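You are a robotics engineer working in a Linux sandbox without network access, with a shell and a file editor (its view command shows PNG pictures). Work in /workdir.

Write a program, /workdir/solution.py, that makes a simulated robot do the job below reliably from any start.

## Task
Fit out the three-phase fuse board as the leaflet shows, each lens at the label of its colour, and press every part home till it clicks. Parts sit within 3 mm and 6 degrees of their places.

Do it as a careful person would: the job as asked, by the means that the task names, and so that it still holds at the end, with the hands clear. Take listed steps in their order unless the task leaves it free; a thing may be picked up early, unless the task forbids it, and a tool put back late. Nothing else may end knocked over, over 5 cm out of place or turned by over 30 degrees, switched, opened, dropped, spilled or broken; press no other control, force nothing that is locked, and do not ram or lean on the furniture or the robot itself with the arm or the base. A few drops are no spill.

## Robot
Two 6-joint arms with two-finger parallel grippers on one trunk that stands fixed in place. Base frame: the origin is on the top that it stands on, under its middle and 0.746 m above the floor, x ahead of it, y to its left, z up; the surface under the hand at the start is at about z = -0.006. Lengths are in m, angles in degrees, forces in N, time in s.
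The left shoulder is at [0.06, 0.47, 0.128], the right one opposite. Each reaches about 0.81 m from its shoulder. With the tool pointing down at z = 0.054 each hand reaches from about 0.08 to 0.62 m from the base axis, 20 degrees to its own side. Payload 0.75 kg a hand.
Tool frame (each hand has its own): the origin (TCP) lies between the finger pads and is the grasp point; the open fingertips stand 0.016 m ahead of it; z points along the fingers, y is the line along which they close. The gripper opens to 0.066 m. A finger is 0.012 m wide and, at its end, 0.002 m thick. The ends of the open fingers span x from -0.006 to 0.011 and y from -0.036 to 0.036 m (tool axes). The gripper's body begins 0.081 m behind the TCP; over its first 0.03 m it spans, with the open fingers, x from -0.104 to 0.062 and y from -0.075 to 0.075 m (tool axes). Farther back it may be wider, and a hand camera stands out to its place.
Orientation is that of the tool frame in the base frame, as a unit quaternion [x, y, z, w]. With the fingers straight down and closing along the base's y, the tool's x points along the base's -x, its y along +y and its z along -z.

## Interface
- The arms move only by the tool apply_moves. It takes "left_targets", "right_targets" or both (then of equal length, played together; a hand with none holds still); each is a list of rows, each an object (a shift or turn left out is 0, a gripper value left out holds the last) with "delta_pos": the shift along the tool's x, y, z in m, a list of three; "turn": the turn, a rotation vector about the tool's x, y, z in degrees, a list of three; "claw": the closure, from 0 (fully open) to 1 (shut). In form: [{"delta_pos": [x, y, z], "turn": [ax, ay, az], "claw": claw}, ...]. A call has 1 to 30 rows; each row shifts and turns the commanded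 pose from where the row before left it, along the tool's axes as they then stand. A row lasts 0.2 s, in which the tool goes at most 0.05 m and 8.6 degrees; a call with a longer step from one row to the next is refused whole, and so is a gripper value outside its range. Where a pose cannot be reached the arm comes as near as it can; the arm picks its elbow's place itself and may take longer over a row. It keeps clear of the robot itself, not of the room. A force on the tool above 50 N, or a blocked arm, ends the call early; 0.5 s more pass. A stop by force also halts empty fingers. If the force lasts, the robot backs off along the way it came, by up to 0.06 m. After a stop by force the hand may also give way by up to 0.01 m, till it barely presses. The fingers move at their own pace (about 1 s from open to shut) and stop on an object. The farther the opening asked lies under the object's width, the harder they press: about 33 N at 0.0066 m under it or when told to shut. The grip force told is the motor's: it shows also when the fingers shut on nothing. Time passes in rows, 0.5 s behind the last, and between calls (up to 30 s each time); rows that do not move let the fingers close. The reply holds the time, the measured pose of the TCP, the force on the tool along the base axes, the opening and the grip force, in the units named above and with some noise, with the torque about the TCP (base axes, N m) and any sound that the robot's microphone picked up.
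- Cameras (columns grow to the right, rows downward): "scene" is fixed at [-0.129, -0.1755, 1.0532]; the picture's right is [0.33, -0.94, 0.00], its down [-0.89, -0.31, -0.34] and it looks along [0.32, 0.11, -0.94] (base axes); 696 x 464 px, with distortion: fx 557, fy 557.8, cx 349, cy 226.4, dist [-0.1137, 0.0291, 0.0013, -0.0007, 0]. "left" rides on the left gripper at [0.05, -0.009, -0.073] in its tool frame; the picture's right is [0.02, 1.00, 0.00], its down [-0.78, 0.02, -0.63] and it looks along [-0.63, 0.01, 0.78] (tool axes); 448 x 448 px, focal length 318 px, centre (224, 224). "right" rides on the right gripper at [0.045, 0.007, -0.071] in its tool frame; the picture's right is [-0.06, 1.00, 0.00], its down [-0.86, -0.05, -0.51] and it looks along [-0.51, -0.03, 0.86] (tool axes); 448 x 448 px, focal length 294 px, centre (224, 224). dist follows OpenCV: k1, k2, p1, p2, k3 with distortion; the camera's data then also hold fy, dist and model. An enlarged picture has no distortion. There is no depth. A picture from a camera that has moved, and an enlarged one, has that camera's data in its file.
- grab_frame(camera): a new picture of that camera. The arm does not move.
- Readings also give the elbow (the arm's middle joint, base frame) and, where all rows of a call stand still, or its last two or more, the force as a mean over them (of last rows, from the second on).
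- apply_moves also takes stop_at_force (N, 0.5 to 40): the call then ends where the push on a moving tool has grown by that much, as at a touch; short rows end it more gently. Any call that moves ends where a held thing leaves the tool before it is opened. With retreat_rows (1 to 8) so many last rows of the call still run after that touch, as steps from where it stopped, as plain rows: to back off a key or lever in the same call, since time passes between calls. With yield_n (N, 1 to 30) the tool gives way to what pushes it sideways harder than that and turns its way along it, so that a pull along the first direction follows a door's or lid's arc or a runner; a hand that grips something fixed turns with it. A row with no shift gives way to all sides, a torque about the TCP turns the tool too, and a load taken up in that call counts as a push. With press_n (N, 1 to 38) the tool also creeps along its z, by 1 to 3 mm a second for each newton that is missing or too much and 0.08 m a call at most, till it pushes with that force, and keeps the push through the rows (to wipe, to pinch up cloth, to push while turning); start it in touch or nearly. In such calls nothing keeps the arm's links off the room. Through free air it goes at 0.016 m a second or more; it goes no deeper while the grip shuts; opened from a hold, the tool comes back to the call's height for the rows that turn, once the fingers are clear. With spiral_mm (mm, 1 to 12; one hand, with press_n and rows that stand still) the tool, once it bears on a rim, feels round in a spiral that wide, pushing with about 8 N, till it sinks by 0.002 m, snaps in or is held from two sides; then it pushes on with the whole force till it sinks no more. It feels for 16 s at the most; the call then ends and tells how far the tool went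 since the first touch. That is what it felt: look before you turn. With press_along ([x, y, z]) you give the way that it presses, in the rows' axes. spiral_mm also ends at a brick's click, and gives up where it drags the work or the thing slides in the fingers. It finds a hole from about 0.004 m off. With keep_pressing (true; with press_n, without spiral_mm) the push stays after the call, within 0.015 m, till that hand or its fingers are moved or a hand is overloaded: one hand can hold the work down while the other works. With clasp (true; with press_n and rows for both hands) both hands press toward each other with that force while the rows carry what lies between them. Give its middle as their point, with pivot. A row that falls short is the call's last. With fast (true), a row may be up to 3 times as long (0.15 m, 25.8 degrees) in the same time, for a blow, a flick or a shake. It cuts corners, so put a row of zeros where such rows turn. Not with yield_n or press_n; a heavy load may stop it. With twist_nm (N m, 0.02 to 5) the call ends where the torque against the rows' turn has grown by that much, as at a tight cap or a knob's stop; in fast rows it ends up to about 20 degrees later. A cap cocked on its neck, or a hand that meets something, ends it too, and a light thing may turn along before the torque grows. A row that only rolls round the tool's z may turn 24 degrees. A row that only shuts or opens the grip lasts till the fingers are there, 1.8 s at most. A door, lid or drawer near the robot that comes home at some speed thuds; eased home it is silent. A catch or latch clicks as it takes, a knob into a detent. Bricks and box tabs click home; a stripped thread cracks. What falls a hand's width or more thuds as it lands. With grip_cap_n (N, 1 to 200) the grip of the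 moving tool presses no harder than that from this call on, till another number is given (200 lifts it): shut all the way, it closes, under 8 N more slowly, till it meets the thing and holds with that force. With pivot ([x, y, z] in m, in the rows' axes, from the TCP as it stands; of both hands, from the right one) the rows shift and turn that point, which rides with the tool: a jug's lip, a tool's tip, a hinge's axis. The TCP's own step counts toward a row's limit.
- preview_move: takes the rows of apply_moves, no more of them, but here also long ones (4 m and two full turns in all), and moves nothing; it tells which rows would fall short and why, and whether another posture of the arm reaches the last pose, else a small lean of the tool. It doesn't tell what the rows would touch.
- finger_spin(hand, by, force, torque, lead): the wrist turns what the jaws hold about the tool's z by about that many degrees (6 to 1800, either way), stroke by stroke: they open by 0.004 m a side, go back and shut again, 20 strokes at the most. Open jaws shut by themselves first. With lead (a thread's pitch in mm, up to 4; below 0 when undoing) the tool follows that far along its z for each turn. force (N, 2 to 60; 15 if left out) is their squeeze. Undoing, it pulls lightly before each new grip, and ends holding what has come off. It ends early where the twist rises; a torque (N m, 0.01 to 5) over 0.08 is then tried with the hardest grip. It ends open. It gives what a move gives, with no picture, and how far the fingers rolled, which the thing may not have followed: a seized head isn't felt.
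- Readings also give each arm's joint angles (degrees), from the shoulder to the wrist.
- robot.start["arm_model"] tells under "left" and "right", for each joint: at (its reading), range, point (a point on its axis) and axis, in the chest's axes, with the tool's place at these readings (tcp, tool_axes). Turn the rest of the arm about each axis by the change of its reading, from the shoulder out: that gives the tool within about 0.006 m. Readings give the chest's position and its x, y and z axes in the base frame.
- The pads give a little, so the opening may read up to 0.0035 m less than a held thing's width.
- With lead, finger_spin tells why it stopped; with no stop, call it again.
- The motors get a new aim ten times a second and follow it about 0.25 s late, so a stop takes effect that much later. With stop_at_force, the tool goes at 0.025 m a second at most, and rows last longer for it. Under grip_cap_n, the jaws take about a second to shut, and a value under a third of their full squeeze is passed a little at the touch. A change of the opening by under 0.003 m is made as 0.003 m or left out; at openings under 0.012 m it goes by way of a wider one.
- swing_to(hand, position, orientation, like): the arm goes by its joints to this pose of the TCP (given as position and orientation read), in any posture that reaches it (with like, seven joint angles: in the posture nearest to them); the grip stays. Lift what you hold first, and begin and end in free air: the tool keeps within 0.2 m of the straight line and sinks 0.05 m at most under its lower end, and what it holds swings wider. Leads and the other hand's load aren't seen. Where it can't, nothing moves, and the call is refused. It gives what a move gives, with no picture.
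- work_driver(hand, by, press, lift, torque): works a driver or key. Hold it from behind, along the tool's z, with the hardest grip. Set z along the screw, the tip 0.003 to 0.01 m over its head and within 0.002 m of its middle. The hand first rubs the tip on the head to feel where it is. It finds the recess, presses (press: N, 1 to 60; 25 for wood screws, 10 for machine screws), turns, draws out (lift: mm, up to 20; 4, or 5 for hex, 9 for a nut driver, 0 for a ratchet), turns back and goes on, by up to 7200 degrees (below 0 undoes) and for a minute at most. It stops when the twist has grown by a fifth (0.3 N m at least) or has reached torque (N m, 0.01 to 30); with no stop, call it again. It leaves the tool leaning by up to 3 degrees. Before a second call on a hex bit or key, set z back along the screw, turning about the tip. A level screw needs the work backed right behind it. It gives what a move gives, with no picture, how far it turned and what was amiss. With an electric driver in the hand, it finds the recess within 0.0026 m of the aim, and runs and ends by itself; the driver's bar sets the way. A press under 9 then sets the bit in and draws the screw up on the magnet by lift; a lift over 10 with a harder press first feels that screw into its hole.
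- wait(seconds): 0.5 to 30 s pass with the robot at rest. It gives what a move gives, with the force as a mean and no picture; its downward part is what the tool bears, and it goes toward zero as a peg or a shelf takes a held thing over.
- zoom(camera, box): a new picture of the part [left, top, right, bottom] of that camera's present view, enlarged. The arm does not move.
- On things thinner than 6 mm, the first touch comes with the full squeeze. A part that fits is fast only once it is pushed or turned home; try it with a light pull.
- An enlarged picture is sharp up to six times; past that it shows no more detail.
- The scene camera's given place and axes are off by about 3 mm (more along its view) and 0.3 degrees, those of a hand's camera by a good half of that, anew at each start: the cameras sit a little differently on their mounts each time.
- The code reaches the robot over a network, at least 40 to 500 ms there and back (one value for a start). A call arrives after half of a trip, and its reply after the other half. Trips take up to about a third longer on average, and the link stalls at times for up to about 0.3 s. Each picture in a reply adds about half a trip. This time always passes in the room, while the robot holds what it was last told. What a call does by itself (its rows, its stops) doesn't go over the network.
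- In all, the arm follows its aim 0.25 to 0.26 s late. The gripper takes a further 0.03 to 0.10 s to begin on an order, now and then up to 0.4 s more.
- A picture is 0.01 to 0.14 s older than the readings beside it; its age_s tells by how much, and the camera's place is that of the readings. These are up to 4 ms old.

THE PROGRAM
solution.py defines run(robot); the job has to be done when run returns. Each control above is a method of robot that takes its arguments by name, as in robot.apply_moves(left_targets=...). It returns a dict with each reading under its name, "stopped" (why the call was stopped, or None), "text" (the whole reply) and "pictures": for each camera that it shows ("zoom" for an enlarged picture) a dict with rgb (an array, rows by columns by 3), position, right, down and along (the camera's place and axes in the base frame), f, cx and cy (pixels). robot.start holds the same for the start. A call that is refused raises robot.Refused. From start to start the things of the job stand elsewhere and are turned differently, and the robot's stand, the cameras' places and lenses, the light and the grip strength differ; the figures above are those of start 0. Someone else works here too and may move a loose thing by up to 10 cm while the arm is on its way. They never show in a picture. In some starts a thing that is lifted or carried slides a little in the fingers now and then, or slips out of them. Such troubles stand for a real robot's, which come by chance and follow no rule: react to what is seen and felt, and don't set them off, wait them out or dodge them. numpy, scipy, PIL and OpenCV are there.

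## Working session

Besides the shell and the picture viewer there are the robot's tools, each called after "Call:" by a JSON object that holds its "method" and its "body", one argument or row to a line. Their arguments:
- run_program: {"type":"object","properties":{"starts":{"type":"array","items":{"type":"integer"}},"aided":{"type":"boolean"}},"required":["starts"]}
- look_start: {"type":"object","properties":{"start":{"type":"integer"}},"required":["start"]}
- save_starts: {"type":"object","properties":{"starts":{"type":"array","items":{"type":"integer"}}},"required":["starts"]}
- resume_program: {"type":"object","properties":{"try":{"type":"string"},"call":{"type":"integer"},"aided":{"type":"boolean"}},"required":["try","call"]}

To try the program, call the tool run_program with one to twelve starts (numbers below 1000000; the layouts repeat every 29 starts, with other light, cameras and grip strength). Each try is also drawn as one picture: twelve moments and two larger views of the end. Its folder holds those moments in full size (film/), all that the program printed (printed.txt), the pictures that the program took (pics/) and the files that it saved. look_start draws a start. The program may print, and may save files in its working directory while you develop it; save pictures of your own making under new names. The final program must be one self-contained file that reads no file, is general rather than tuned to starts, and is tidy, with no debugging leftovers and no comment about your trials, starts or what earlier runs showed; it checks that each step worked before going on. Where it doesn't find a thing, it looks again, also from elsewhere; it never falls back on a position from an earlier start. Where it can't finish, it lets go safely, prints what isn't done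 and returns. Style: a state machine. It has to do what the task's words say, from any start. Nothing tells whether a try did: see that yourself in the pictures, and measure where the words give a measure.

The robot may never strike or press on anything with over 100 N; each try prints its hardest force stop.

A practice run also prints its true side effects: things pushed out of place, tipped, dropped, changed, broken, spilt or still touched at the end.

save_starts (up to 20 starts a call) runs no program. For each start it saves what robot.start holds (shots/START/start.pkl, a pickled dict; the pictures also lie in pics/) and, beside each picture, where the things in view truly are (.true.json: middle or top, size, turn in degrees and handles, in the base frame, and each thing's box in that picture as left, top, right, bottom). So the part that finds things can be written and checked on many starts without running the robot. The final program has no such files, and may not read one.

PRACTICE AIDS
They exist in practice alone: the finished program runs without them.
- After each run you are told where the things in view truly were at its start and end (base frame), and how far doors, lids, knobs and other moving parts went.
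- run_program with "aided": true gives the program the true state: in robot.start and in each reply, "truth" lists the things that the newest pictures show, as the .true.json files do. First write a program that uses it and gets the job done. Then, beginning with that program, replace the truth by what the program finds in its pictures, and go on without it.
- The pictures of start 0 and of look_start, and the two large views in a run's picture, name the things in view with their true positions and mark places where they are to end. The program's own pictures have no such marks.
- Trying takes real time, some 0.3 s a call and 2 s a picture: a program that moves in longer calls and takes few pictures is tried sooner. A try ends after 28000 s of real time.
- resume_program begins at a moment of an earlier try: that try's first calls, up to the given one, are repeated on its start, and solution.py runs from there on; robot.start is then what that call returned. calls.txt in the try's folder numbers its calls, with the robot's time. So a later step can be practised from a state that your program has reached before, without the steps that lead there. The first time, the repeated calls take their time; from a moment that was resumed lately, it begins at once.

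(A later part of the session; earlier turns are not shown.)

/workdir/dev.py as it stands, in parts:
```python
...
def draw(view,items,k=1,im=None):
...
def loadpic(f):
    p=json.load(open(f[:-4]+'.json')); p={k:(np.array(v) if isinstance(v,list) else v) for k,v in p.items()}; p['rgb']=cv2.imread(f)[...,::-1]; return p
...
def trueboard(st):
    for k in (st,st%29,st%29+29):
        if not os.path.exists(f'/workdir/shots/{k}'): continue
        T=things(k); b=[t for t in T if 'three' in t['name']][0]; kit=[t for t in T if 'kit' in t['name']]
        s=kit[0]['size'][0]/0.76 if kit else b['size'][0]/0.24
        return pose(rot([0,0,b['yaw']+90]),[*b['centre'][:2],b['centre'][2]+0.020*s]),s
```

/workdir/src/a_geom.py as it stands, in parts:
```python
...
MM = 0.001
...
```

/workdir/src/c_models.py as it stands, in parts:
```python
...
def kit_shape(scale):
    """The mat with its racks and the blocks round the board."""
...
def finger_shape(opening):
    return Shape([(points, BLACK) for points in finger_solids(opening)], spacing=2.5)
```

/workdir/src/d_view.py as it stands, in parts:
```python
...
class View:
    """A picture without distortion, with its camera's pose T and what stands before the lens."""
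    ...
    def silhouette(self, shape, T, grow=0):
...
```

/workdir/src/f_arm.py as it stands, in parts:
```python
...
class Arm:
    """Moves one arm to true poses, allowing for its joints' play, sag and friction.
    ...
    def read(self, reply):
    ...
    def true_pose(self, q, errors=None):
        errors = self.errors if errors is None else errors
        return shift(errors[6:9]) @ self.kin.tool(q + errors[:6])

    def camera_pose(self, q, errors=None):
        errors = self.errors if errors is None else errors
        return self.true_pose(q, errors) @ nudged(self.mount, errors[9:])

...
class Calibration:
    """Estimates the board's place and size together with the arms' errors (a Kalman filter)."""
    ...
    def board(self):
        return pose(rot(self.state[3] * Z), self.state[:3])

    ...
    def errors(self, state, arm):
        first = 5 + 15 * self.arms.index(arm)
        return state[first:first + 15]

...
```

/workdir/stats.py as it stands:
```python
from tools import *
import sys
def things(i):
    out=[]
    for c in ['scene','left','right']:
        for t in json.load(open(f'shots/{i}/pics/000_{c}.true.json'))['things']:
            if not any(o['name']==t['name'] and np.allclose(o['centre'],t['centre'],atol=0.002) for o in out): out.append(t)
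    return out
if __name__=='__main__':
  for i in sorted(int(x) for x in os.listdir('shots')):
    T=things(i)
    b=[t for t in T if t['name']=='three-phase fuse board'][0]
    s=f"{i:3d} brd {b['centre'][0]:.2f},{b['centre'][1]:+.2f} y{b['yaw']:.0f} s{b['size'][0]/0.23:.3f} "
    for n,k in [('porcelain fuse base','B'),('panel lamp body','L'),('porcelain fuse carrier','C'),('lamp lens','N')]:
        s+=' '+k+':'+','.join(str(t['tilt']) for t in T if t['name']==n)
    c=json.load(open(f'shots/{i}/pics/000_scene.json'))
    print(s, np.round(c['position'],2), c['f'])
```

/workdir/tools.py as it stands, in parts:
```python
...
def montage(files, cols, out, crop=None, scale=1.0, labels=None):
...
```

Call:
{"method": "run_program", "body": {
  "starts": [4,21,28,14,16,12,19,20,22,31,34,35],
  "aided": true
}}

```text
start 4: the program ran to its end; ended at 68 s after 47 calls; force stops 0; side effects: none; picture: runs/011_start4/film.png
truly, at the start (base frame, m): porcelain fuse base middle [0.222, 0.338, 0.009], turned 104.0 degrees; porcelain fuse base middle [0.373, 0.251, 0.023], turned 148.0 degrees; porcelain fuse base middle [0.393, 0.14, 0.023], turned 164.0 degrees; panel lamp body middle [0.437, -0.197, 0.027], turned 14.0 degrees; panel lamp body middle [0.483, -0.271, 0.027], turned -147.0 degrees; panel lamp body middle [0.387, -0.327, 0.027], turned -61.0 degrees; porcelain fuse carrier middle [0.232, 0.274, 0.02], turned 135.0 degrees; porcelain fuse carrier middle [0.505, 0.254, 0.008], turned -119.0 degrees; porcelain fuse carrier middle [0.289, 0.136, 0.026], turned 6.0 degrees; lamp lens middle [0.254, -0.327, 0.017], turned 87.0 degrees; lamp lens middle [0.259, -0.475, 0.005], turned 38.0 degrees; lamp lens middle [0.329, -0.231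, 0.017], turned 91.0 degrees; three-phase fuse board middle [0.354, -0.049, 0.026], turned -88.0 degrees; fuse board kit board middle [0.354, -0.049, 0.012], turned -88.0 degrees; fuse board leaflet middle [0.615, -0.044, 0.13], turned -87.0 degrees; yellow link plug middle [0.222, 0.453, -0.002], turned 100.0 degrees
truly, at the end (base frame, m): porcelain fuse base middle [0.222, 0.338, 0.009], turned 104.0 degrees; porcelain fuse base middle [0.373, 0.251, 0.023], turned 148.0 degrees; porcelain fuse base middle [0.393, 0.14, 0.023], turned 164.0 degrees; panel lamp body middle [0.437, -0.197, 0.027], turned 14.0 degrees; panel lamp body middle [0.483, -0.271, 0.027], turned -147.0 degrees; panel lamp body middle [0.387, -0.327, 0.027], turned -61.0 degrees; porcelain fuse carrier middle [0.232, 0.274, 0.02], turned 135.0 degrees; porcelain fuse carrier middle [0.505, 0.254, 0.008], turned -119.0 degrees; porcelain fuse carrier middle [0.289, 0.136, 0.026], turned 6.0 degrees; lamp lens middle [0.254, -0.327, 0.017], turned 87.0 degrees; lamp lens middle [0.259, -0.475, 0.005], turned 38.0 degrees; lamp lens middle [0.329, -0.231, 0.017], turned 91.0 degrees; yellow link plug middle [0.222, 0.453, -0.002], turned 100.0 degrees; yellow link lead middle [0.274, 0.493, -0.005]; yellow link plug middle [0.198, 0.457, -0.002], turned 124.0 degrees; yellow link plug middle [0.292, -0.571, -0.002], turned 132.0 degrees

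start 21: the program ran to its end; ended at 63 s after 51 calls; force stops 0; side effects: none; picture: runs/011_start21/film.png
truly, at the start (base frame, m): porcelain fuse base middle [0.418, 0.382, 0.022], turned -74.0 degrees; porcelain fuse base middle [0.262, 0.33, 0.022], turned 158.0 degrees; porcelain fuse base middle [0.42, 0.27, 0.024], turned 165.0 degrees; panel lamp body middle [0.314, -0.135, 0.028], turned -171.0 degrees; panel lamp body middle [0.164, -0.031, 0.011], turned 149.0 degrees; porcelain fuse carrier middle [0.316, 0.426, 0.01], turned 70.0 degrees; porcelain fuse carrier middle [0.489, 0.404, 0.016], turned 140.0 degrees; porcelain fuse carrier middle [0.319, 0.226, 0.027], turned -28.0 degrees; lamp lens middle [0.259, -0.113, 0.018], turned -76.0 degrees; lamp lens middle [0.194, -0.361, 0.007], turned -172.0 degrees; lamp lens middle [0.185, -0.26, 0.018], turned 132.0 degrees; three-phase fuse board middle [0.341, 0.038, 0.027], turned -98.0 degrees; fuse board kit board middle [0.341, 0.038, 0.013], turned -98.0 degrees; fuse board leaflet middle [0.599, 0.038, 0.13], turned -96.0 degrees
truly, at the end (base frame, m): porcelain fuse base middle [0.418, 0.382, 0.022], turned -74.0 degrees; porcelain fuse base middle [0.262, 0.33, 0.022], turned 158.0 degrees; porcelain fuse base middle [0.42, 0.27, 0.024], turned 165.0 degrees; panel lamp body middle [0.314, -0.135, 0.028], turned -171.0 degrees; panel lamp body middle [0.378, -0.314, 0.029], turned -132.0 degrees; panel lamp body middle [0.164, -0.031, 0.011], turned 149.0 degrees; porcelain fuse carrier middle [0.316, 0.426, 0.01], turned 70.0 degrees; porcelain fuse carrier middle [0.489, 0.404, 0.016], turned 140.0 degrees; porcelain fuse carrier middle [0.319, 0.226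, 0.027], turned -28.0 degrees; lamp lens middle [0.259, -0.113, 0.018], turned -76.0 degrees; lamp lens middle [0.194, -0.361, 0.007], turned -172.0 degrees; lamp lens middle [0.185, -0.26, 0.018], turned 132.0 degrees; yellow link lead middle [0.254, -0.458, -0.002]; yellow link plug middle [0.203, -0.525, 0.0], turned 108.0 degrees; yellow link plug middle [0.267, 0.561, 0.0], turned 88.0 degrees; yellow link plug middle [0.171, -0.415, 0.0], turned 59.0 degrees

start 28: the program ran to its end; ended at 63 s after 47 calls; force stops 0; side effects: none; picture: runs/011_start28/film.png
truly, at the start (base frame, m): porcelain fuse base middle [0.432, 0.297, 0.017], turned -39.0 degrees; porcelain fuse base middle [0.389, 0.191, 0.025], turned 85.0 degrees; porcelain fuse base middle [0.4, 0.122, 0.025], turned 82.0 degrees; panel lamp body middle [0.351, -0.221, 0.031], turned 109.0 degrees; panel lamp body middle [0.196, -0.053, 0.029], turned -56.0 degrees; panel lamp body middle [0.312, -0.305, 0.03], turned 104.0 degrees; porcelain fuse carrier middle [0.28, 0.35, 0.011], turned 31.0 degrees; porcelain fuse carrier middle [0.188, 0.3, 0.011], turned 139.0 degrees; porcelain fuse carrier middle [0.278, 0.137, 0.028], turned -95.0 degrees; lamp lens middle [0.263, -0.211, 0.02], turned 40.0 degrees; lamp lens middle [0.179, -0.445, 0.009], turned 136.0 degrees; lamp lens middle [0.245, -0.284, 0.02], turned 13.0 degrees; three-phase fuse board middle [0.317, -0.047, 0.029], turned -95.0 degrees; fuse board kit board middle [0.317, -0.047, 0.015], turned -95.0 degrees; fuse board leaflet middle [0.573, -0.04, 0.13], turned -99.0 degrees; yellow link plug middle [0.293, 0.43, 0.002], turned 145.0 degrees
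truly, at the end (base frame, m): porcelain fuse base middle [0.432, 0.297, 0.017], turned -39.0 degrees; porcelain fuse base middle [0.4, 0.122, 0.025], turned 82.0 degrees; panel lamp body middle [0.351, -0.221, 0.031], turned 109.0 degrees; panel lamp body middle [0.196, -0.053, 0.029], turned -56.0 degrees; panel lamp body middle [0.312, -0.305, 0.03], turned 104.0 degrees; porcelain fuse carrier middle [0.28, 0.35, 0.011], turned 31.0 degrees; porcelain fuse carrier middle [0.188, 0.3, 0.011], turned 139.0 degrees; porcelain fuse carrier middle [0.278, 0.137, 0.028], turned -95.0 degrees; lamp lens middle [0.263, -0.211, 0.02], turned 40.0 degrees; lamp lens middle [0.179, -0.445, 0.009], turned 137.0 degrees; lamp lens middle [0.245, -0.284, 0.02], turned 13.0 degrees; yellow link plug middle [0.207, 0.48, 0.002], turned 115.0 degrees; yellow link plug middle [0.293, 0.43, 0.002], turned 145.0 degrees; yellow link lead middle [0.3, 0.509, -0.001]; yellow link plug middle [0.178, -0.522, 0.002], turned 26.0 degrees; yellow link lead middle [0.212, -0.596, 0.0]

start 14: the program ran to its end; ended at 59 s after 48 calls; force stops 0; side effects: none; picture: runs/011_start14/film.png
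truly, at the start (base frame, m): porcelain fuse base middle [0.282, 0.343, 0.012], turned -107.0 degrees; porcelain fuse base middle [0.553, 0.235, 0.015], turned 3.0 degrees; porcelain fuse base middle [0.415, 0.155, 0.027], turned 129.0 degrees; panel lamp body middle [0.445, -0.292, 0.031], turned -74.0 degrees; panel lamp body middle [0.096, -0.194, 0.014], turned -75.0 degrees; panel lamp body middle [0.427, -0.408, 0.031], turned 67.0 degrees; porcelain fuse carrier middle [0.194, -0.043, 0.018], turned -130.0 degrees; porcelain fuse carrier middle [0.476, 0.333, 0.016], turned 42.0 degrees; porcelain fuse carrier middle [0.324, 0.086, 0.024], turned -111.0 degrees; lamp lens middle [0.247, -0.317, 0.021], turned 118.0 degrees; lamp lens middle [0.203, -0.346, 0.021], turned 154.0 degrees; lamp lens middle [0.303, -0.256, 0.021], turned 123.0 degrees; three-phase fuse board middle [0.356, -0.071, 0.031], turned -94.0 degrees; fuse board kit board middle [0.356, -0.071, 0.016], turned -94.0 degrees; fuse board leaflet middle [0.611, -0.056, 0.131], turned -96.0 degrees; yellow link lead middle [0.331, 0.416, 0.001]
truly, at the end (base frame, m): porcelain fuse base middle [0.282, 0.343, 0.012], turned -107.0 degrees; porcelain fuse base middle [0.553, 0.235, 0.015], turned 3.0 degrees; porcelain fuse base middle [0.415, 0.155, 0.027], turned 129.0 degrees; panel lamp body middle [0.445, -0.292, 0.031], turned -74.0 degrees; panel lamp body middle [0.096, -0.194, 0.014], turned -75.0 degrees; panel lamp body middle [0.427, -0.408, 0.031], turned 67.0 degrees; porcelain fuse carrier middle [0.194, -0.043, 0.018], turned -130.0 degrees; porcelain fuse carrier middle [0.476, 0.333, 0.016], turned 42.0 degrees; porcelain fuse carrier middle [0.324, 0.086, 0.024],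 turned -111.0 degrees; lamp lens middle [0.247, -0.317, 0.021], turned 118.0 degrees; lamp lens middle [0.203, -0.346, 0.021], turned 154.0 degrees; lamp lens middle [0.303, -0.256, 0.021], turned 123.0 degrees; yellow link plug middle [0.27, 0.461, 0.001], turned 48.0 degrees; yellow link plug middle [0.256, 0.419, 0.001], turned 76.0 degrees; yellow link plug middle [0.186, -0.544, 0.001], turned 82.0 degrees; yellow link lead middle [0.26, -0.574, 0.0]

start 16: the program ran to its end; ended at 61 s after 44 calls; force stops 0; side effects: none; picture: runs/011_start16/film.png
truly, at the start (base frame, m): porcelain fuse base middle [0.503, 0.106, 0.01], turned 143.0 degrees; porcelain fuse base middle [0.182, 0.075, 0.01], turned -131.0 degrees; porcelain fuse base middle [0.401, -0.008, 0.021], turned -75.0 degrees; panel lamp body middle [0.297, -0.308, 0.028], turned -176.0 degrees; panel lamp body middle [0.381, -0.514, 0.028], turned 120.0 degrees; panel lamp body middle [0.085, -0.275, 0.012], turned 136.0 degrees; porcelain fuse carrier middle [0.376, 0.212, 0.016], turned 114.0 degrees; porcelain fuse carrier middle [0.466, 0.223, 0.01], turned 84.0 degrees; porcelain fuse carrier middle [0.283, 0.025, 0.027], turned 168.0 degrees; lamp lens middle [0.258, -0.368, 0.019], turned -79.0 degrees; lamp lens middle [0.212, -0.528, 0.008], turned -131.0 degrees; lamp lens middle [0.232, -0.436, 0.019], turned 119.0 degrees; fuse board leaflet middle [0.561, -0.23, 0.119], turned -94.0 degrees; three-phase fuse board middle [0.324, -0.158, 0.028], turned -95.0 degrees; fuse board kit board middle [0.324, -0.158, 0.014], turned -95.0 degrees; yellow link plug middle [0.289, 0.325, 0.001], turned 113.0 degrees
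truly, at the end (base frame, m): porcelain fuse base middle [0.503, 0.106, 0.01], turned 143.0 degrees; porcelain fuse base middle [0.182, 0.075, 0.01], turned -131.0 degrees; porcelain fuse base middle [0.401, -0.008, 0.021], turned -75.0 degrees; panel lamp body middle [0.297, -0.308, 0.028], turned -176.0 degrees; panel lamp body middle [0.381, -0.514, 0.028], turned 120.0 degrees; panel lamp body middle [0.085, -0.275, 0.012], turned 136.0 degrees; porcelain fuse carrier middle [0.376, 0.212, 0.016], turned 114.0 degrees; porcelain fuse carrier middle [0.466, 0.223, 0.01], turned 84.0 degrees; porcelain fuse carrier middle [0.283, 0.025, 0.027], turned 168.0 degrees; lamp lens middle [0.258, -0.368, 0.019], turned -79.0 degrees; lamp lens middle [0.212, -0.528, 0.008], turned -131.0 degrees; lamp lens middle [0.232, -0.436, 0.019], turned 119.0 degrees; yellow link plug middle [0.261, 0.434, 0.001], turned 67.0 degrees; yellow link lead middle [0.346, 0.387, -0.002]; yellow link plug middle [0.289, 0.325, 0.001], turned 113.0 degrees; yellow link lead middle [0.215, -0.649, -0.002]

start 12: the program ran to its end; ended at 70 s after 47 calls; force stops 0; side effects: none; picture: runs/011_start12/film.png
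truly, at the start (base frame, m): porcelain fuse base middle [0.48, 0.24, 0.01], turned -141.0 degrees; porcelain fuse base middle [0.385, 0.148, 0.022], turned -99.0 degrees; porcelain fuse base middle [0.367, 0.069, 0.019], turned 99.0 degrees; panel lamp body middle [0.501, -0.323, 0.026], turned 42.0 degrees; panel lamp body middle [0.263, -0.222, 0.026], turned -153.0 degrees; panel lamp body middle [0.551, -0.405, 0.015], turned 56.0 degrees; porcelain fuse carrier middle [0.319, 0.211, 0.019], turned 6.0 degrees; porcelain fuse carrier middle [0.185, 0.154, 0.014], turned 107.0 degrees; porcelain fuse carrier middle [0.292, 0.039, 0.025], turned -168.0 degrees; lamp lens middle [0.326, -0.332, 0.016], turned 106.0 degrees; lamp lens middle [0.365, -0.539, 0.005], turned 49.0 degrees; lamp lens middle [0.322, -0.426, 0.016], turned 169.0 degrees; three-phase fuse board middle [0.369, -0.136, 0.025], turned -83.0 degrees; fuse board kit board middle [0.369, -0.136, 0.011], turned -83.0 degrees; fuse board leaflet middle [0.623, -0.101, 0.121], turned -83.0 degrees; yellow link plug middle [0.216, 0.335, -0.002], turned 109.0 degrees
truly, at the end (base frame, m): porcelain fuse base middle [0.48, 0.24, 0.01], turned -141.0 degrees; porcelain fuse base middle [0.385, 0.148, 0.022], turned -99.0 degrees; porcelain fuse base middle [0.367, 0.069, 0.019], turned 99.0 degrees; panel lamp body middle [0.501, -0.323, 0.026], turned 42.0 degrees; panel lamp body middle [0.263, -0.222, 0.026], turned -153.0 degrees; panel lamp body middle [0.551, -0.405, 0.015], turned 56.0 degrees; porcelain fuse carrier middle [0.319, 0.211, 0.019], turned 6.0 degrees; porcelain fuse carrier middle [0.185, 0.154, 0.014], turned 107.0 degrees; porcelain fuse carrier middle [0.292, 0.039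, 0.025], turned -168.0 degrees; lamp lens middle [0.326, -0.332, 0.016], turned 106.0 degrees; lamp lens middle [0.365, -0.539, 0.005], turned 49.0 degrees; lamp lens middle [0.322, -0.426, 0.016], turned 169.0 degrees; yellow link plug middle [0.182, 0.422, -0.002], turned 94.0 degrees; yellow link lead middle [0.271, 0.396, -0.005]; yellow link plug middle [0.216, 0.335, -0.002], turned 109.0 degrees; yellow link plug middle [0.289, -0.688, -0.002], turned 65.0 degrees

start 19: the program ran to its end; ended at 61 s after 52 calls; force stops 0; side effects: none; picture: runs/011_start19/film.png
truly, at the start (base frame, m): porcelain fuse base middle [0.492, 0.25, 0.012], turned -154.0 degrees; porcelain fuse base middle [0.312, 0.359, 0.018], turned -174.0 degrees; porcelain fuse base middle [0.422, 0.159, 0.026], turned 98.0 degrees; panel lamp body middle [0.352, -0.219, 0.032], turned -8.0 degrees; panel lamp body middle [0.406, -0.32, 0.03], turned 25.0 degrees; panel lamp body middle [0.394, -0.372, 0.03], turned -59.0 degrees; porcelain fuse carrier middle [0.393, 0.369, 0.012], turned 112.0 degrees; porcelain fuse carrier middle [0.133, -0.04, 0.011], turned -158.0 degrees; porcelain fuse carrier middle [0.311, 0.151, 0.023], turned -45.0 degrees; lamp lens middle [0.248, -0.314, 0.02], turned 36.0 degrees; lamp lens middle [0.192, -0.27, 0.02], turned 149.0 degrees; lamp lens middle [0.26, -0.269, 0.02], turned -134.0 degrees; three-phase fuse board middle [0.311, -0.028, 0.03], turned -94.0 degrees; fuse board kit board middle [0.311, -0.028, 0.015], turned -94.0 degrees; fuse board leaflet middle [0.566, -0.039, 0.13], turned -97.0 degrees; yellow link plug middle [0.222, 0.463, 0.002], turned 102.0 degrees
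truly, at the end (base frame, m): porcelain fuse base middle [0.492, 0.25, 0.012], turned -154.0 degrees; porcelain fuse base middle [0.312, 0.359, 0.018], turned -174.0 degrees; panel lamp body middle [0.352, -0.219, 0.032], turned -8.0 degrees; panel lamp body middle [0.406, -0.32, 0.03], turned 25.0 degrees; panel lamp body middle [0.394, -0.372, 0.03], turned -59.0 degrees; porcelain fuse carrier middle [0.393, 0.369, 0.012], turned 112.0 degrees; porcelain fuse carrier middle [0.133, -0.04, 0.011], turned -158.0 degrees; lamp lens middle [0.248, -0.314, 0.02], turned 36.0 degrees; lamp lens middle [0.192, -0.27, 0.02], turned 149.0 degrees; lamp lens middle [0.26, -0.269, 0.02], turned -134.0 degrees; yellow link plug middle [0.222, 0.463, 0.002], turned 102.0 degrees; yellow link lead middle [0.289, 0.513, -0.001]; yellow link plug middle [0.193, -0.515, 0.002], turned 116.0 degrees; yellow link lead middle [0.259, -0.533, -0.001]; yellow link plug middle [0.205, 0.552, 0.002], turned 75.0 degrees; yellow link plug middle [0.181, -0.588, 0.002], turned 120.0 degrees

start 20: the program ran to its end; ended at 63 s after 47 calls; force stops 0; side effects: none; picture: runs/011_start20/film.png
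truly, at the start (base frame, m): porcelain fuse base middle [0.344, 0.287, 0.013], turned -116.0 degrees; porcelain fuse base middle [0.551, 0.206, 0.011], turned -27.0 degrees; porcelain fuse base middle [0.449, 0.051, 0.022], turned 105.0 degrees; panel lamp body middle [0.305, -0.327, 0.029], turned -98.0 degrees; panel lamp body middle [0.427, -0.501, 0.017], turned -117.0 degrees; panel lamp body middle [0.183, -0.275, 0.017], turned 87.0 degrees; porcelain fuse carrier middle [0.255, 0.318, 0.011], turned -59.0 degrees; porcelain fuse carrier middle [0.182, 0.146, 0.011], turned -160.0 degrees; porcelain fuse carrier middle [0.292, 0.081, 0.028], turned 21.0 degrees; lamp lens middle [0.231, -0.388, 0.019], turned 159.0 degrees; lamp lens middle [0.214, -0.487, 0.008], turned -26.0 degrees; lamp lens middle [0.315, -0.255, 0.019], turned 173.0 degrees; three-phase fuse board middle [0.341, -0.108, 0.028], turned -93.0 degrees; fuse board kit board middle [0.341, -0.108, 0.014], turned -93.0 degrees; fuse board leaflet middle [0.598, -0.132, 0.125], turned -90.0 degrees; yellow link plug middle [0.293, 0.397, 0.001], turned 143.0 degrees
truly, at the end (base frame, m): porcelain fuse base middle [0.344, 0.287, 0.013], turned -116.0 degrees; porcelain fuse base middle [0.551, 0.206, 0.011], turned -27.0 degrees; porcelain fuse base middle [0.449, 0.051, 0.022], turned 105.0 degrees; panel lamp body middle [0.305, -0.327, 0.029], turned -98.0 degrees; panel lamp body middle [0.427, -0.501, 0.017], turned -117.0 degrees; panel lamp body middle [0.183, -0.275, 0.017], turned 87.0 degrees; porcelain fuse carrier middle [0.255, 0.318, 0.011], turned -59.0 degrees; porcelain fuse carrier middle [0.182, 0.146, 0.011], turned -160.0 degrees; porcelain fuse carrier middle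 [0.292, 0.081, 0.028], turned 21.0 degrees; lamp lens middle [0.231, -0.388, 0.019], turned 159.0 degrees; lamp lens middle [0.214, -0.487, 0.008], turned -26.0 degrees; lamp lens middle [0.315, -0.255, 0.019], turned 173.0 degrees; yellow link plug middle [0.279, 0.44, 0.001], turned 123.0 degrees; yellow link plug middle [0.293, 0.397, 0.001], turned 143.0 degrees; yellow link lead middle [0.353, 0.452, -0.002]; yellow link plug middle [0.198, -0.589, 0.001], turned 51.0 degrees

start 22: the program ran to its end; ended at 58 s after 49 calls; force stops 0; side effects: none; picture: runs/011_start22/film.png
truly, at the start (base frame, m): porcelain fuse base middle [0.499, 0.263, 0.012], turned -173.0 degrees; porcelain fuse base middle [0.346, 0.315, 0.023], turned -12.0 degrees; porcelain fuse base middle [0.337, 0.142, 0.023], turned -1.0 degrees; panel lamp body middle [0.411, -0.239, 0.03], turned -119.0 degrees; panel lamp body middle [0.279, -0.42, 0.019], turned 141.0 degrees; panel lamp body middle [0.437, -0.332, 0.03], turned 129.0 degrees; porcelain fuse carrier middle [0.177, 0.246, 0.018], turned 118.0 degrees; porcelain fuse carrier middle [0.186, 0.307, 0.019], turned 108.0 degrees; porcelain fuse carrier middle [0.273, 0.167, 0.029], turned -23.0 degrees; lamp lens middle [0.165, -0.295, 0.014], turned 155.0 degrees; lamp lens middle [0.304, -0.245, 0.021], turned -161.0 degrees; lamp lens middle [0.203, -0.375, 0.021], turned -149.0 degrees; three-phase fuse board middle [0.324, -0.026, 0.03], turned -92.0 degrees; fuse board kit board middle [0.324, -0.026, 0.015], turned -92.0 degrees; fuse board leaflet middle [0.579, -0.027, 0.137], turned -94.0 degrees; yellow link plug middle [0.233, 0.435, 0.001], turned 93.0 degrees
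truly, at the end (base frame, m): porcelain fuse base middle [0.499, 0.263, 0.012], turned -173.0 degrees; porcelain fuse base middle [0.346, 0.315, 0.023], turned -12.0 degrees; porcelain fuse base middle [0.337, 0.142, 0.023], turned -1.0 degrees; panel lamp body middle [0.411, -0.239, 0.03], turned -119.0 degrees; panel lamp body middle [0.279, -0.42, 0.019], turned 141.0 degrees; panel lamp body middle [0.437, -0.332, 0.03], turned 129.0 degrees; porcelain fuse carrier middle [0.177, 0.246, 0.018], turned 118.0 degrees; porcelain fuse carrier middle [0.186, 0.307, 0.019], turned 108.0 degrees; porcelain fuse carrier middle [0.273, 0.167, 0.029], turned -23.0 degrees; lamp lens middle [0.165, -0.295, 0.014], turned 155.0 degrees; lamp lens middle [0.304, -0.245, 0.021], turned -161.0 degrees; lamp lens middle [0.203, -0.375, 0.021], turned -149.0 degrees; yellow link plug middle [0.233, 0.435, 0.001], turned 93.0 degrees; yellow link lead middle [0.298, 0.478, -0.001]; yellow link plug middle [0.217, 0.528, 0.001], turned 53.0 degrees; yellow link lead middle [0.266, -0.547, -0.001]

start 31: the program ran to its end; ended at 56 s after 51 calls; force stops 0; side effects: none; picture: runs/011_start31/film.png
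truly, at the start (base frame, m): porcelain fuse base middle [0.458, 0.249, 0.021], turned -58.0 degrees; porcelain fuse base middle [0.203, -0.031, 0.026], turned 179.0 degrees; porcelain fuse base middle [0.369, 0.154, 0.025], turned 77.0 degrees; panel lamp body middle [0.399, -0.245, 0.032], turned 148.0 degrees; panel lamp body middle [0.42, -0.42, 0.032], turned -166.0 degrees; panel lamp body middle [0.396, -0.331, 0.032], turned 65.0 degrees; porcelain fuse carrier middle [0.323, 0.262, 0.025], turned 24.0 degrees; porcelain fuse carrier middle [0.246, 0.25, 0.025], turned 164.0 degrees; porcelain fuse carrier middle [0.277, 0.124, 0.031], turned -34.0 degrees; lamp lens middle [0.298, -0.245, 0.022], turned -157.0 degrees; lamp lens middle [0.174, -0.379, 0.022], turned -6.0 degrees; lamp lens middle [0.262, -0.279, 0.022], turned -52.0 degrees; three-phase fuse board middle [0.321, -0.06, 0.031], turned -94.0 degrees; fuse board kit board middle [0.321, -0.06, 0.017], turned -94.0 degrees; fuse board leaflet middle [0.572, -0.113, 0.124], turned -91.0 degrees; yellow link plug middle [0.258, 0.425, 0.004], turned 110.0 degrees
truly, at the end (base frame, m): porcelain fuse base middle [0.458, 0.249, 0.021], turned -58.0 degrees; porcelain fuse base middle [0.203, -0.031, 0.026], turned 179.0 degrees; porcelain fuse base middle [0.369, 0.154, 0.025], turned 77.0 degrees; panel lamp body middle [0.399, -0.245, 0.032], turned 148.0 degrees; panel lamp body middle [0.42, -0.42, 0.032], turned -166.0 degrees; panel lamp body middle [0.396, -0.331, 0.032], turned 65.0 degrees; porcelain fuse carrier middle [0.323, 0.262, 0.025], turned 24.0 degrees; porcelain fuse carrier middle [0.246, 0.25, 0.025], turned 164.0 degrees; porcelain fuse carrier middle [0.277, 0.124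, 0.031], turned -34.0 degrees; lamp lens middle [0.298, -0.245, 0.022], turned -157.0 degrees; lamp lens middle [0.174, -0.379, 0.022], turned -6.0 degrees; lamp lens middle [0.262, -0.279, 0.022], turned -52.0 degrees; yellow link plug middle [0.258, 0.425, 0.004], turned 110.0 degrees; yellow link plug middle [0.253, 0.53, 0.004], turned 53.0 degrees; yellow link lead middle [0.326, 0.466, 0.001]; yellow link plug middle [0.197, -0.583, 0.004], turned 29.0 degrees

start 34: the program ran to its end; ended at 60 s after 49 calls; force stops 0; side effects: none; picture: runs/011_start34/film.png
truly, at the start (base frame, m): porcelain fuse base middle [0.287, 0.297, 0.026], turned -82.0 degrees; porcelain fuse base middle [0.176, 0.24, 0.026], turned 150.0 degrees; porcelain fuse base middle [0.356, 0.132, 0.028], turned -120.0 degrees; panel lamp body middle [0.444, -0.213, 0.033], turned 141.0 degrees; panel lamp body middle [0.499, -0.365, 0.032], turned 112.0 degrees; panel lamp body middle [0.367, -0.377, 0.032], turned -106.0 degrees; porcelain fuse carrier middle [0.255, 0.211, 0.025], turned 75.0 degrees; porcelain fuse carrier middle [0.394, 0.381, 0.013], turned 67.0 degrees; porcelain fuse carrier middle [0.256, 0.113, 0.031], turned -165.0 degrees; lamp lens middle [0.312, -0.265, 0.022], turned 127.0 degrees; lamp lens middle [0.261, -0.403, 0.022], turned -79.0 degrees; lamp lens middle [0.276, -0.35, 0.022], turned 148.0 degrees; three-phase fuse board middle [0.336, -0.062, 0.031], turned -81.0 degrees; fuse board kit board middle [0.336, -0.062, 0.017], turned -81.0 degrees; fuse board leaflet middle [0.588, -0.053, 0.14], turned -80.0 degrees; yellow link plug middle [0.179, 0.422, 0.003], turned 99.0 degrees
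truly, at the end (base frame, m): porcelain fuse base middle [0.287, 0.297, 0.026], turned -82.0 degrees; porcelain fuse base middle [0.176, 0.24, 0.026], turned 150.0 degrees; porcelain fuse base middle [0.356, 0.132, 0.028], turned -120.0 degrees; panel lamp body middle [0.444, -0.213, 0.033], turned 141.0 degrees; panel lamp body middle [0.499, -0.365, 0.032], turned 112.0 degrees; panel lamp body middle [0.367, -0.377, 0.032], turned -106.0 degrees; porcelain fuse carrier middle [0.255, 0.211, 0.025], turned 75.0 degrees; porcelain fuse carrier middle [0.394, 0.381, 0.013], turned 67.0 degrees; porcelain fuse carrier middle [0.256, 0.113, 0.031], turned -165.0 degrees; lamp lens middle [0.312, -0.265, 0.022], turned 127.0 degrees; lamp lens middle [0.261, -0.403, 0.022], turned -79.0 degrees; lamp lens middle [0.276, -0.35, 0.022], turned 148.0 degrees; yellow link lead middle [0.253, 0.469, 0.001]; yellow link plug middle [0.184, 0.5, 0.003], turned 124.0 degrees; yellow link plug middle [0.179, 0.422, 0.003], turned 99.0 degrees; yellow link plug middle [0.361, -0.559, 0.003], turned 105.0 degrees

start 35: the program ran to its end; ended at 64 s after 48 calls; force stops 0; side effects: none; picture: runs/011_start35/film.png
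truly, at the start (base frame, m): porcelain fuse base middle [0.363, 0.216, 0.021], turned -14.0 degrees; porcelain fuse base middle [0.392, 0.108, 0.028], turned -93.0 degrees; porcelain fuse base middle [0.441, 0.034, 0.025], turned 31.0 degrees; panel lamp body middle [0.439, -0.324, 0.032], turned -35.0 degrees; panel lamp body middle [0.409, -0.524, 0.021], turned -62.0 degrees; panel lamp body middle [0.167, -0.209, 0.021], turned 34.0 degrees; porcelain fuse carrier middle [0.51, 0.163, 0.013], turned -30.0 degrees; porcelain fuse carrier middle [0.274, 0.252, 0.013], turned 80.0 degrees; porcelain fuse carrier middle [0.337, 0.054, 0.025], turned 140.0 degrees; lamp lens middle [0.21, -0.377, 0.023], turned -99.0 degrees; lamp lens middle [0.286, -0.308, 0.023], turned 45.0 degrees; lamp lens middle [0.249, -0.459, 0.023], turned 43.0 degrees; three-phase fuse board middle [0.326, -0.141, 0.032], turned -93.0 degrees; fuse board kit board middle [0.326, -0.141, 0.017], turned -93.0 degrees; fuse board leaflet middle [0.589, -0.151, 0.138], turned -93.0 degrees; yellow link lead middle [0.271, 0.338, 0.001]
truly, at the end (base frame, m): porcelain fuse base middle [0.363, 0.216, 0.021], turned -14.0 degrees; porcelain fuse base middle [0.392, 0.108, 0.028], turned -93.0 degrees; porcelain fuse base middle [0.441, 0.034, 0.025], turned 31.0 degrees; panel lamp body middle [0.439, -0.324, 0.032], turned -35.0 degrees; panel lamp body middle [0.409, -0.524, 0.021], turned -62.0 degrees; panel lamp body middle [0.167, -0.209, 0.021], turned 34.0 degrees; porcelain fuse carrier middle [0.51, 0.163, 0.013], turned -30.0 degrees; porcelain fuse carrier middle [0.274, 0.252, 0.013], turned 80.0 degrees; porcelain fuse carrier middle [0.337, 0.054, 0.025], turned 140.0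 degrees; lamp lens middle [0.21, -0.377, 0.023], turned -99.0 degrees; lamp lens middle [0.286, -0.308, 0.023], turned 45.0 degrees; lamp lens middle [0.249, -0.459, 0.023], turned 43.0 degrees; yellow link plug middle [0.289, 0.415, 0.004], turned 16.0 degrees; yellow link plug middle [0.183, 0.387, 0.004], turned 51.0 degrees; yellow link lead middle [0.271, 0.338, 0.001]; yellow link plug middle [0.132, -0.609, 0.004], turned 98.0 degrees
```

```bash
cd /workdir && for d in runs/011_*; do echo $d $(grep -c '^go.*False' $d/printed.txt) $(grep '^find' $d/printed.txt | sed 's/np.float64//g; s/[()]//g' | cut -c1-70) $(grep '^cal' $d/printed.txt | awk '{printf "%s/%s ", $3,$5}'); done; grep -v '^cal' runs/011_start16/printed.txt | cut -c1-150 | head -24
cat >> dev.py <<'E'
class _R: pass
def survey(st,run='011'):
    d=f'/workdir/runs/{run}_start{st}'; L=pickle.load(open(d+'/log.pkl','rb')); r=_R(); r.start=L['start']
    arms=[Arm(r,'left'),Arm(r,'right')]; cal=Calibration(arms,np.eye(4),1); cal.state=L['state']
    for a in arms: a.errors=cal.errors(cal.state,a)
    V=[]
    for e in L['views']:
        a=arms[e['side']=='right']; f=glob.glob(f"{d}/pics/{e['n']:03d}_*.png")[0]
        v=View(loadpic(f),a.camera_pose(e['q'])); v.arm=a; v.q=e['q']; v.tag=e['tag']; v.n=e['n']; v.truth=e['truth']
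        v.covered=v.silhouette(finger_shape(e['opening']),a.true_pose(v.q),v.f/40); V.append(v)
    tr=[]
    for T in [L['start']['truth']]+[v.truth for v in V]:
        for t in T:
            if not any(o['name']==t['name'] and np.allclose(o['centre'],t['centre'],atol=0.004) for o in tr): tr.append(t)
    return cal,V,tr
E
python3 -c "
from dev import *
ims=[];L=[]
for st in (4,21,28,14,16,12,19,20,22,31,34,35):
    cal,V,tr=survey(st); S=[v for v in V if v.tag=='survey']
    for v in (S[0],S[5]): ims.append(draw(v,[(kit_shape(cal.scale),cal.board)])); L.append(st)
    B,s=trueboard(st); print(st,(cal.board[:3,3]-B[:3,3])/MM,cal.scale/s)
montage(ims,6,'tmp/m.png',scale=0.62,labels=L)
"
```

```text
runs/011_start12 0 find [0.88, 0.85, 0.92, 0.92, 0.35, 0.23, 0.37, 0.34, 0.27, 0.3] 0.203 0.96/3.0 1.0/8.4 0.99/0.9 0.95/2.4 0.96/6.1 0.99/3.0
runs/011_start14 0 find [0.4, 0.4, 0.91, 0.91, 0.65, 0.56, 0.48, 0.48, 0.54, 0.63] 0.1935 0.95/1.0 0.99/1.6 1.0/0.6 0.95/9.6 0.99/2.9 0.98/1.4
runs/011_start16 0 find [0.92, 0.92, 0.88, 0.88, 0.35, 0.34, 0.43, 0.48, 0.32, 0.32] 0.19 0.96/5.3 0.99/6.8 0.98/5.2 0.96/8.8 0.96/6.6 0.95/0.7
runs/011_start19 0 find [0.41, 0.55, 0.88, 0.62, 0.89, 0.89, 0.39, 0.35, 0.46, 0.43] 0.20 0.96/2.5 1.0/7.4 0.97/3.1 0.81/23.6 0.72/82.1 0.7/66.3
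runs/011_start20 0 find [0.64, 0.4, 0.92, 0.92, 0.62, 0.59, 0.56, 0.55, 0.58, 0.61] 0.180 0.95/1.8 0.97/1.1 1.0/0.4 0.95/5.4 1.0/10.2 0.99/2.0
runs/011_start21 0 find [0.6, 0.64, 0.28, 0.25, 0.93, 0.93, 0.94, 0.94, 0.36, 0.36] 0.206 0.96/5.7 1.0/4.8 0.99/1.3 0.89/2.2 1.0/1.1 1.0/1.6
runs/011_start22 0 find [0.32, 0.29, 0.85, 0.72, 0.96, 0.96, 0.63, 0.71, 0.79, 0.61] 0.18 0.95/7.1 1.0/2.2 1.0/2.2 0.92/5.6 1.0/11.4 0.99/0.5
runs/011_start28 0 find [0.52, 0.38, 0.89, 0.89, 0.89, 0.89, 0.37, 0.37, 0.42, 0.42] 0.20 0.93/1.1 0.99/3.7 0.98/1.8 0.95/9.9 0.99/10.3 0.99/1.2
runs/011_start31 0 find [0.44, 0.34, 0.93, 0.93, 0.93, 0.93, 0.26, 0.25, 0.5, 0.45] 0.194 0.9/11.7 0.99/8.8 0.99/0.5 0.87/11.1 0.99/14.0 0.98/0.5
runs/011_start34 0 find [0.37, 0.42, 0.94, 0.94, 0.94, 0.94, 0.56, 0.51, 0.38, 0.49] 0.22 0.95/3.9 0.99/5.1 1.0/1.7 0.95/1.9 0.98/8.1 0.99/2.7
runs/011_start35 0 find [0.84, 0.85, 0.61, 0.54, 0.36, 0.25, 0.3, 0.26, 0.35, 0.28] 0.198 0.95/10.5 0.94/10.3 1.0/2.5 0.94/14.0 0.97/1.6 0.98/2.5
runs/011_start4 0 find [0.38, 0.37, 0.94, 0.65, 0.93, 0.92, 0.53, 0.51, 0.61, 0.59] 0.19 0.95/0.2 1.0/0.4 0.99/0.9 0.95/10.4 0.98/4.6 0.97/2.8
go left True 3.8 [ -60.22   22.71   43.89   -0.75   86.41 -164.72] [ 0.09 -0.84  1.56 -0.09 -0.84  0.07]
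find [np.float64(0.92), np.float64(0.92), np.float64(0.88), np.float64(0.88), np.float64(0.35), np.float64(0.34), np.float64(0.43), np.float64(0.48), 
True 4.779309368793739
go left True 2.9 [ -72.74   29.53   52.6     0.03   68.25 -109.11] [-0.18 -0.08  0.18  0.22 -0.01  0.15]
go left True 2.5 [-52.54  35.23  67.94 -49.67  56.02 -67.01] [ 0.22 -0.06 -0.12  0.35  0.04 -0.4 ]
go left True 2.6 [ -55.03   47.02   39.93  -29.69   68.58 -138.01] [ 0.06  0.37 -0.44 -0.11 -0.02  0.23]
go left True 2.9 [ -37.97   33.69   40.19  -13.13   84.87 -143.87] [ 0.27  0.87 -2.1  -0.08  1.06 -0.12]
go left True 4.4 [  0.66 -33.11 119.35 -24.23  93.82 -84.89] [-0.17  0.42 -0.59  0.07  0.2  -0.11]
go left True 3.0 [-58.15   0.85  88.4  -24.17  91.64 -82.5 ] [ 0.52 -0.04  0.31  0.05 -0.1   0.71]
go left True 4.0 [  -1.44  -13.15  103.97    1.58   62.57 -163.68] [ 0.57 -0.24  0.04 -0.3   0.24  0.69]
go left True 4.9 [  0.   -32.23 119.52   0.    92.72   0.  ] [ 0.66  0.14 -0.39  0.    0.49  0.09]
go right True 2.8 [56.97 -7.98 93.96 -1.14 87.06 59.63] [ 0.21  0.09  0.17 -0.03  0.06  0.19]
go right True 2.8 [ 13.91   0.46 116.46  50.29  72.68  33.52] [-0.16 -0.16  0.24  0.01 -0.23 -0.34]
go right True 3.0 [ 32.81  29.35  65.87  22.86 109.04  41.46] [ 0.1  -0.17  0.2   0.11  0.04  0.29]
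go right True 2.9 [-4.    5.43 79.33 20.55 97.4  84.1 ] [-0.06 -0.28  0.07 -0.15  0.01 -0.05]
go right True 2.9 [  0.79 -32.39 115.65  20.59  97.21  89.13] [-0.18 -0.12  0.21  0.08 -0.49 -0.11]
go right True 4.0 [58.58  1.16 84.65 20.53 95.55 86.18] [ 0.08  0.08 -0.06 -0.08 -0.08 -0.09]
go right True 3.8 [ -8.87  -6.88  93.9   13.3   78.89 136.23] [-0.41  0.11 -0.5   0.04  0.26 -0.5 ]
go right True 3.9 [  0.   -32.23 119.52   0.    92.71   0.  ] [-0.   -0.24  0.13  0.   -0.12 -0.34]
clock 60.9
                                                                                                                                                      Traceback (most recent call last):
  File "<string>", line 5, in <module>
    cal,V,tr=survey(st); S=[v for v in V if v.tag=='survey']
             ~~~~~~^^^^
  File "/workdir/dev.py", line 36, in survey
    a=arms[e['side']=='right']; f=glob.glob(f"{d}/pics/{e['n']:03d}_*.png")[0]
                                  ~~~~~~~~~~~~~~~~~~~~~~~~~~~~~~~~~~~~~~~~~^^^
IndexError: list index out of range
```

View /workdir/tmp/m.png

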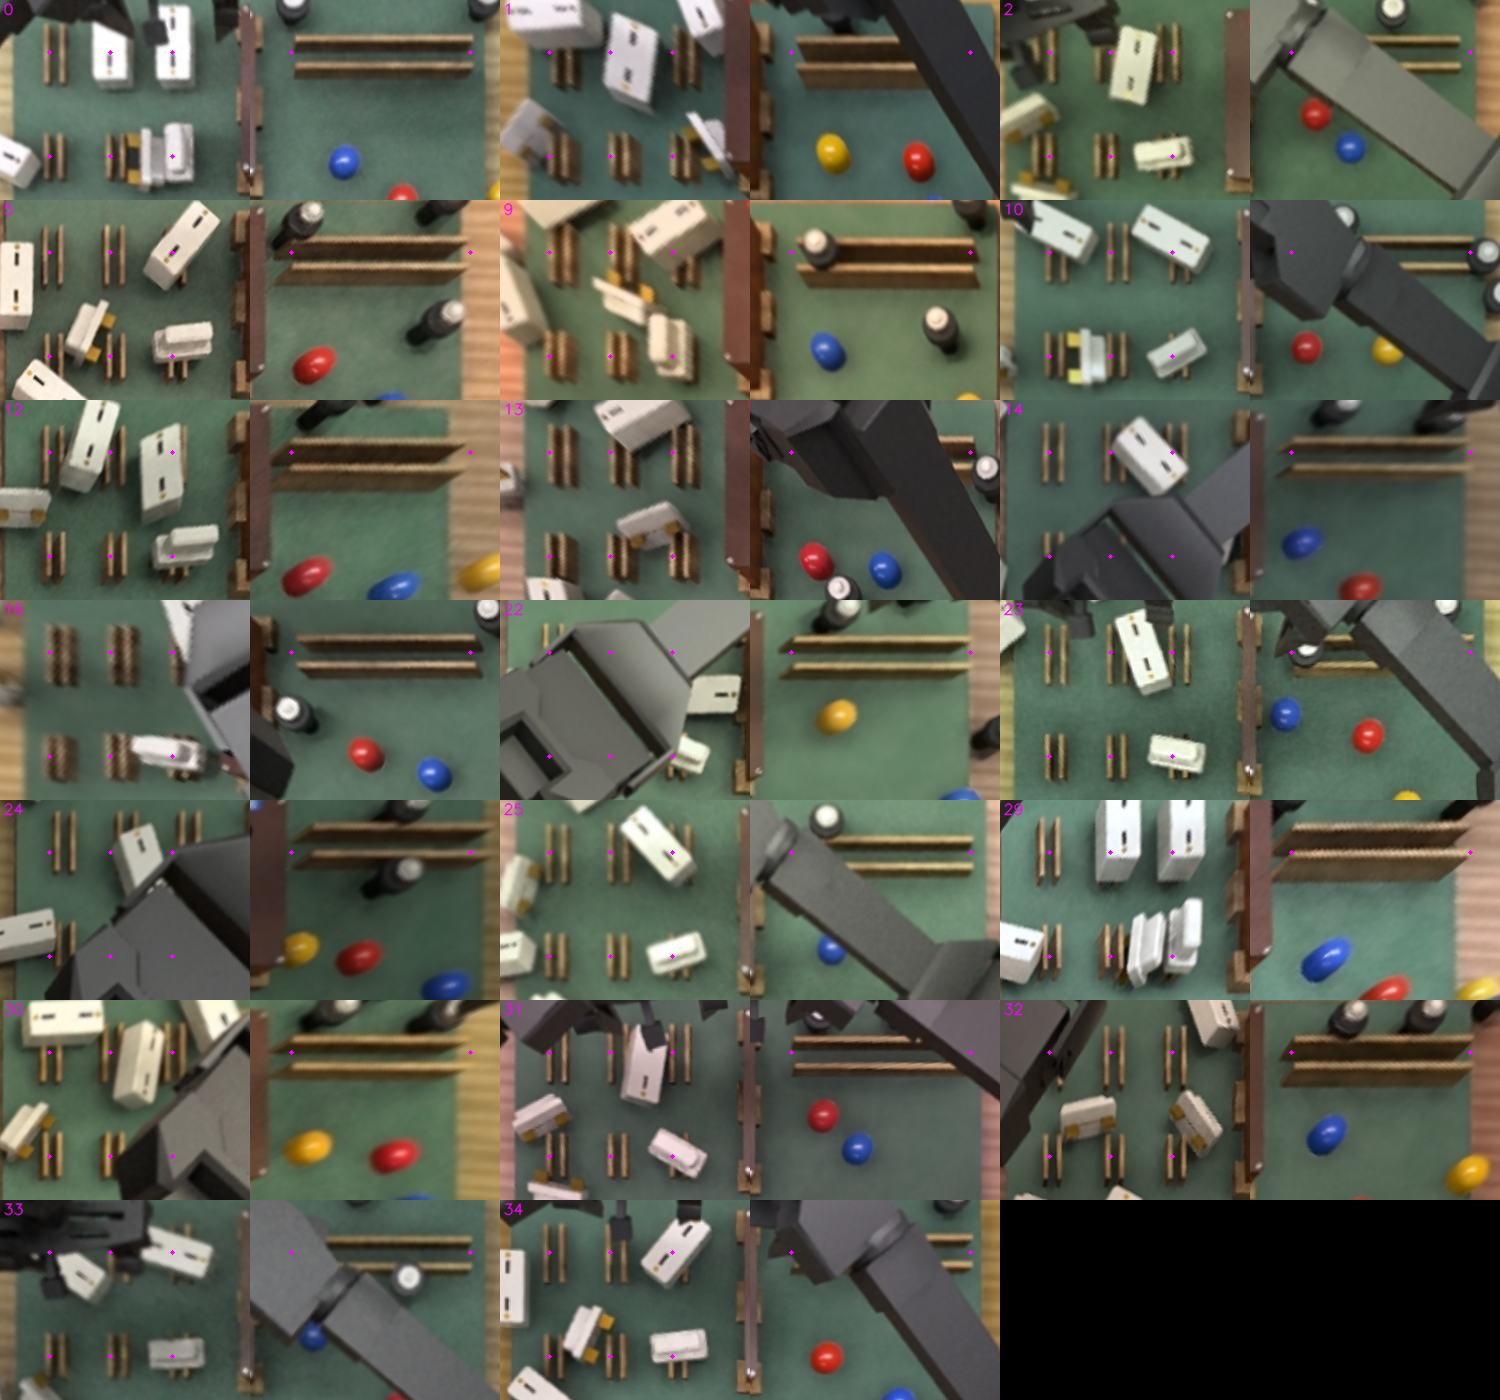

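```bash
cd /workdir && ls runs/011_start4/pics/*.png | xargs -n1 basename | tr '\n' ' '; python3 -c "
import pickle; print([e['n'] for e in pickle.load(open('runs/011_start4/log.pkl','rb'))['views']])"; head -5 runs/011_start4/calls.txt | cut -c1-200; du -sh runs/011_start4; df -h /workdir | tail -1
```

```text
000_left.png 000_right.png 000_scene.png 005_left.png 007_left.png 010_left.png 012_left.png 015_left.png 016_zoom.png 017_zoom.png 018_zoom.png 020_left.png 021_zoom.png 023_zoom.png 025_left.png 026_zoom.png 027_zoom.png 030_left.png 034_right.png 036_right.png 039_right.png 041_right.png 042_zoom.png 043_zoom.png 046_right.png 047_zoom.png 048_zoom.png 049_zoom.png 051_right.png 054_right.png 055_zoom.png [4, 6, 8, 10, 12, 13, 14, 15, 17, 18, 19, 21, 22, 23, 25, 28, 30, 32, 34, 35, 36, 38, 39, 40, 41, 43, 45, 46]
1 1.9 s swing_to
2 4.1 s swing_to
3 7.9 s apply_moves
4 8.1 s grab_frame
5 10.9 s apply_moves
16M	runs/011_start4
/dev/vda        252G  2.0G   80G   3% /
```

```bash
cd /workdir && python3 - <<'E'
s=open('dev.py').read()
s=s.replace('''    for e in L['views']:
        a=arms[e['side']=='right']; f=glob.glob(f"{d}/pics/{e['n']:03d}_*.png")[0]
''','''    for e,f in zip(L['views'],sorted(glob.glob(d+'/pics/*.png'))[3:]):
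        a=arms[e['side']=='right']
''')
open('dev.py','w').write(s)
E
python3 -c "
from dev import *
ims=[];L=[]
for st in (4,21,28,14,16,12,19,20,22,31,34,35):
    cal,V,tr=survey(st); S=[v for v in V if v.tag=='survey']
    for v in (S[0],S[5]): ims.append(draw(v,[(kit_shape(cal.scale),cal.board)] if st in (4,14,19,31) else [])); L.append(st)
    B,s=trueboard(st); print(st,(cal.board[:3,3]-B[:3,3])/MM,cal.scale/s)
montage(ims,6,'tmp/m.png',scale=0.62,labels=L)
"
```

```text
4 [2.3608 1.9018 3.1645] 0.9893336018212502
21 [2.8312 3.323  2.8766] 0.9925389215121339
28 [ 0.9726 -3.2457  3.5339] 0.9861135786678034
14 [1.1254 0.6409 3.3121] 0.9918312549060926
16 [ 2.9587 -1.9321  3.2493] 0.9834595642071975
12 [-2.0804  1.8712  4.2967] 0.9887143387981367
19 [-19.1727  -6.6623  -0.3833] 1.0010560027004838
20 [5.1829 4.0445 4.3519] 0.9950921878861013
22 [ 1.0586 -2.0947  1.6086] 0.9974848677729439
31 [-0.8481 -2.2101 -0.6275] 0.9980107108683245
34 [-0.3086  0.8102  1.758 ] 0.9840689085836294
35 [1.9506 0.219  3.5331] 0.9826788139744358
```

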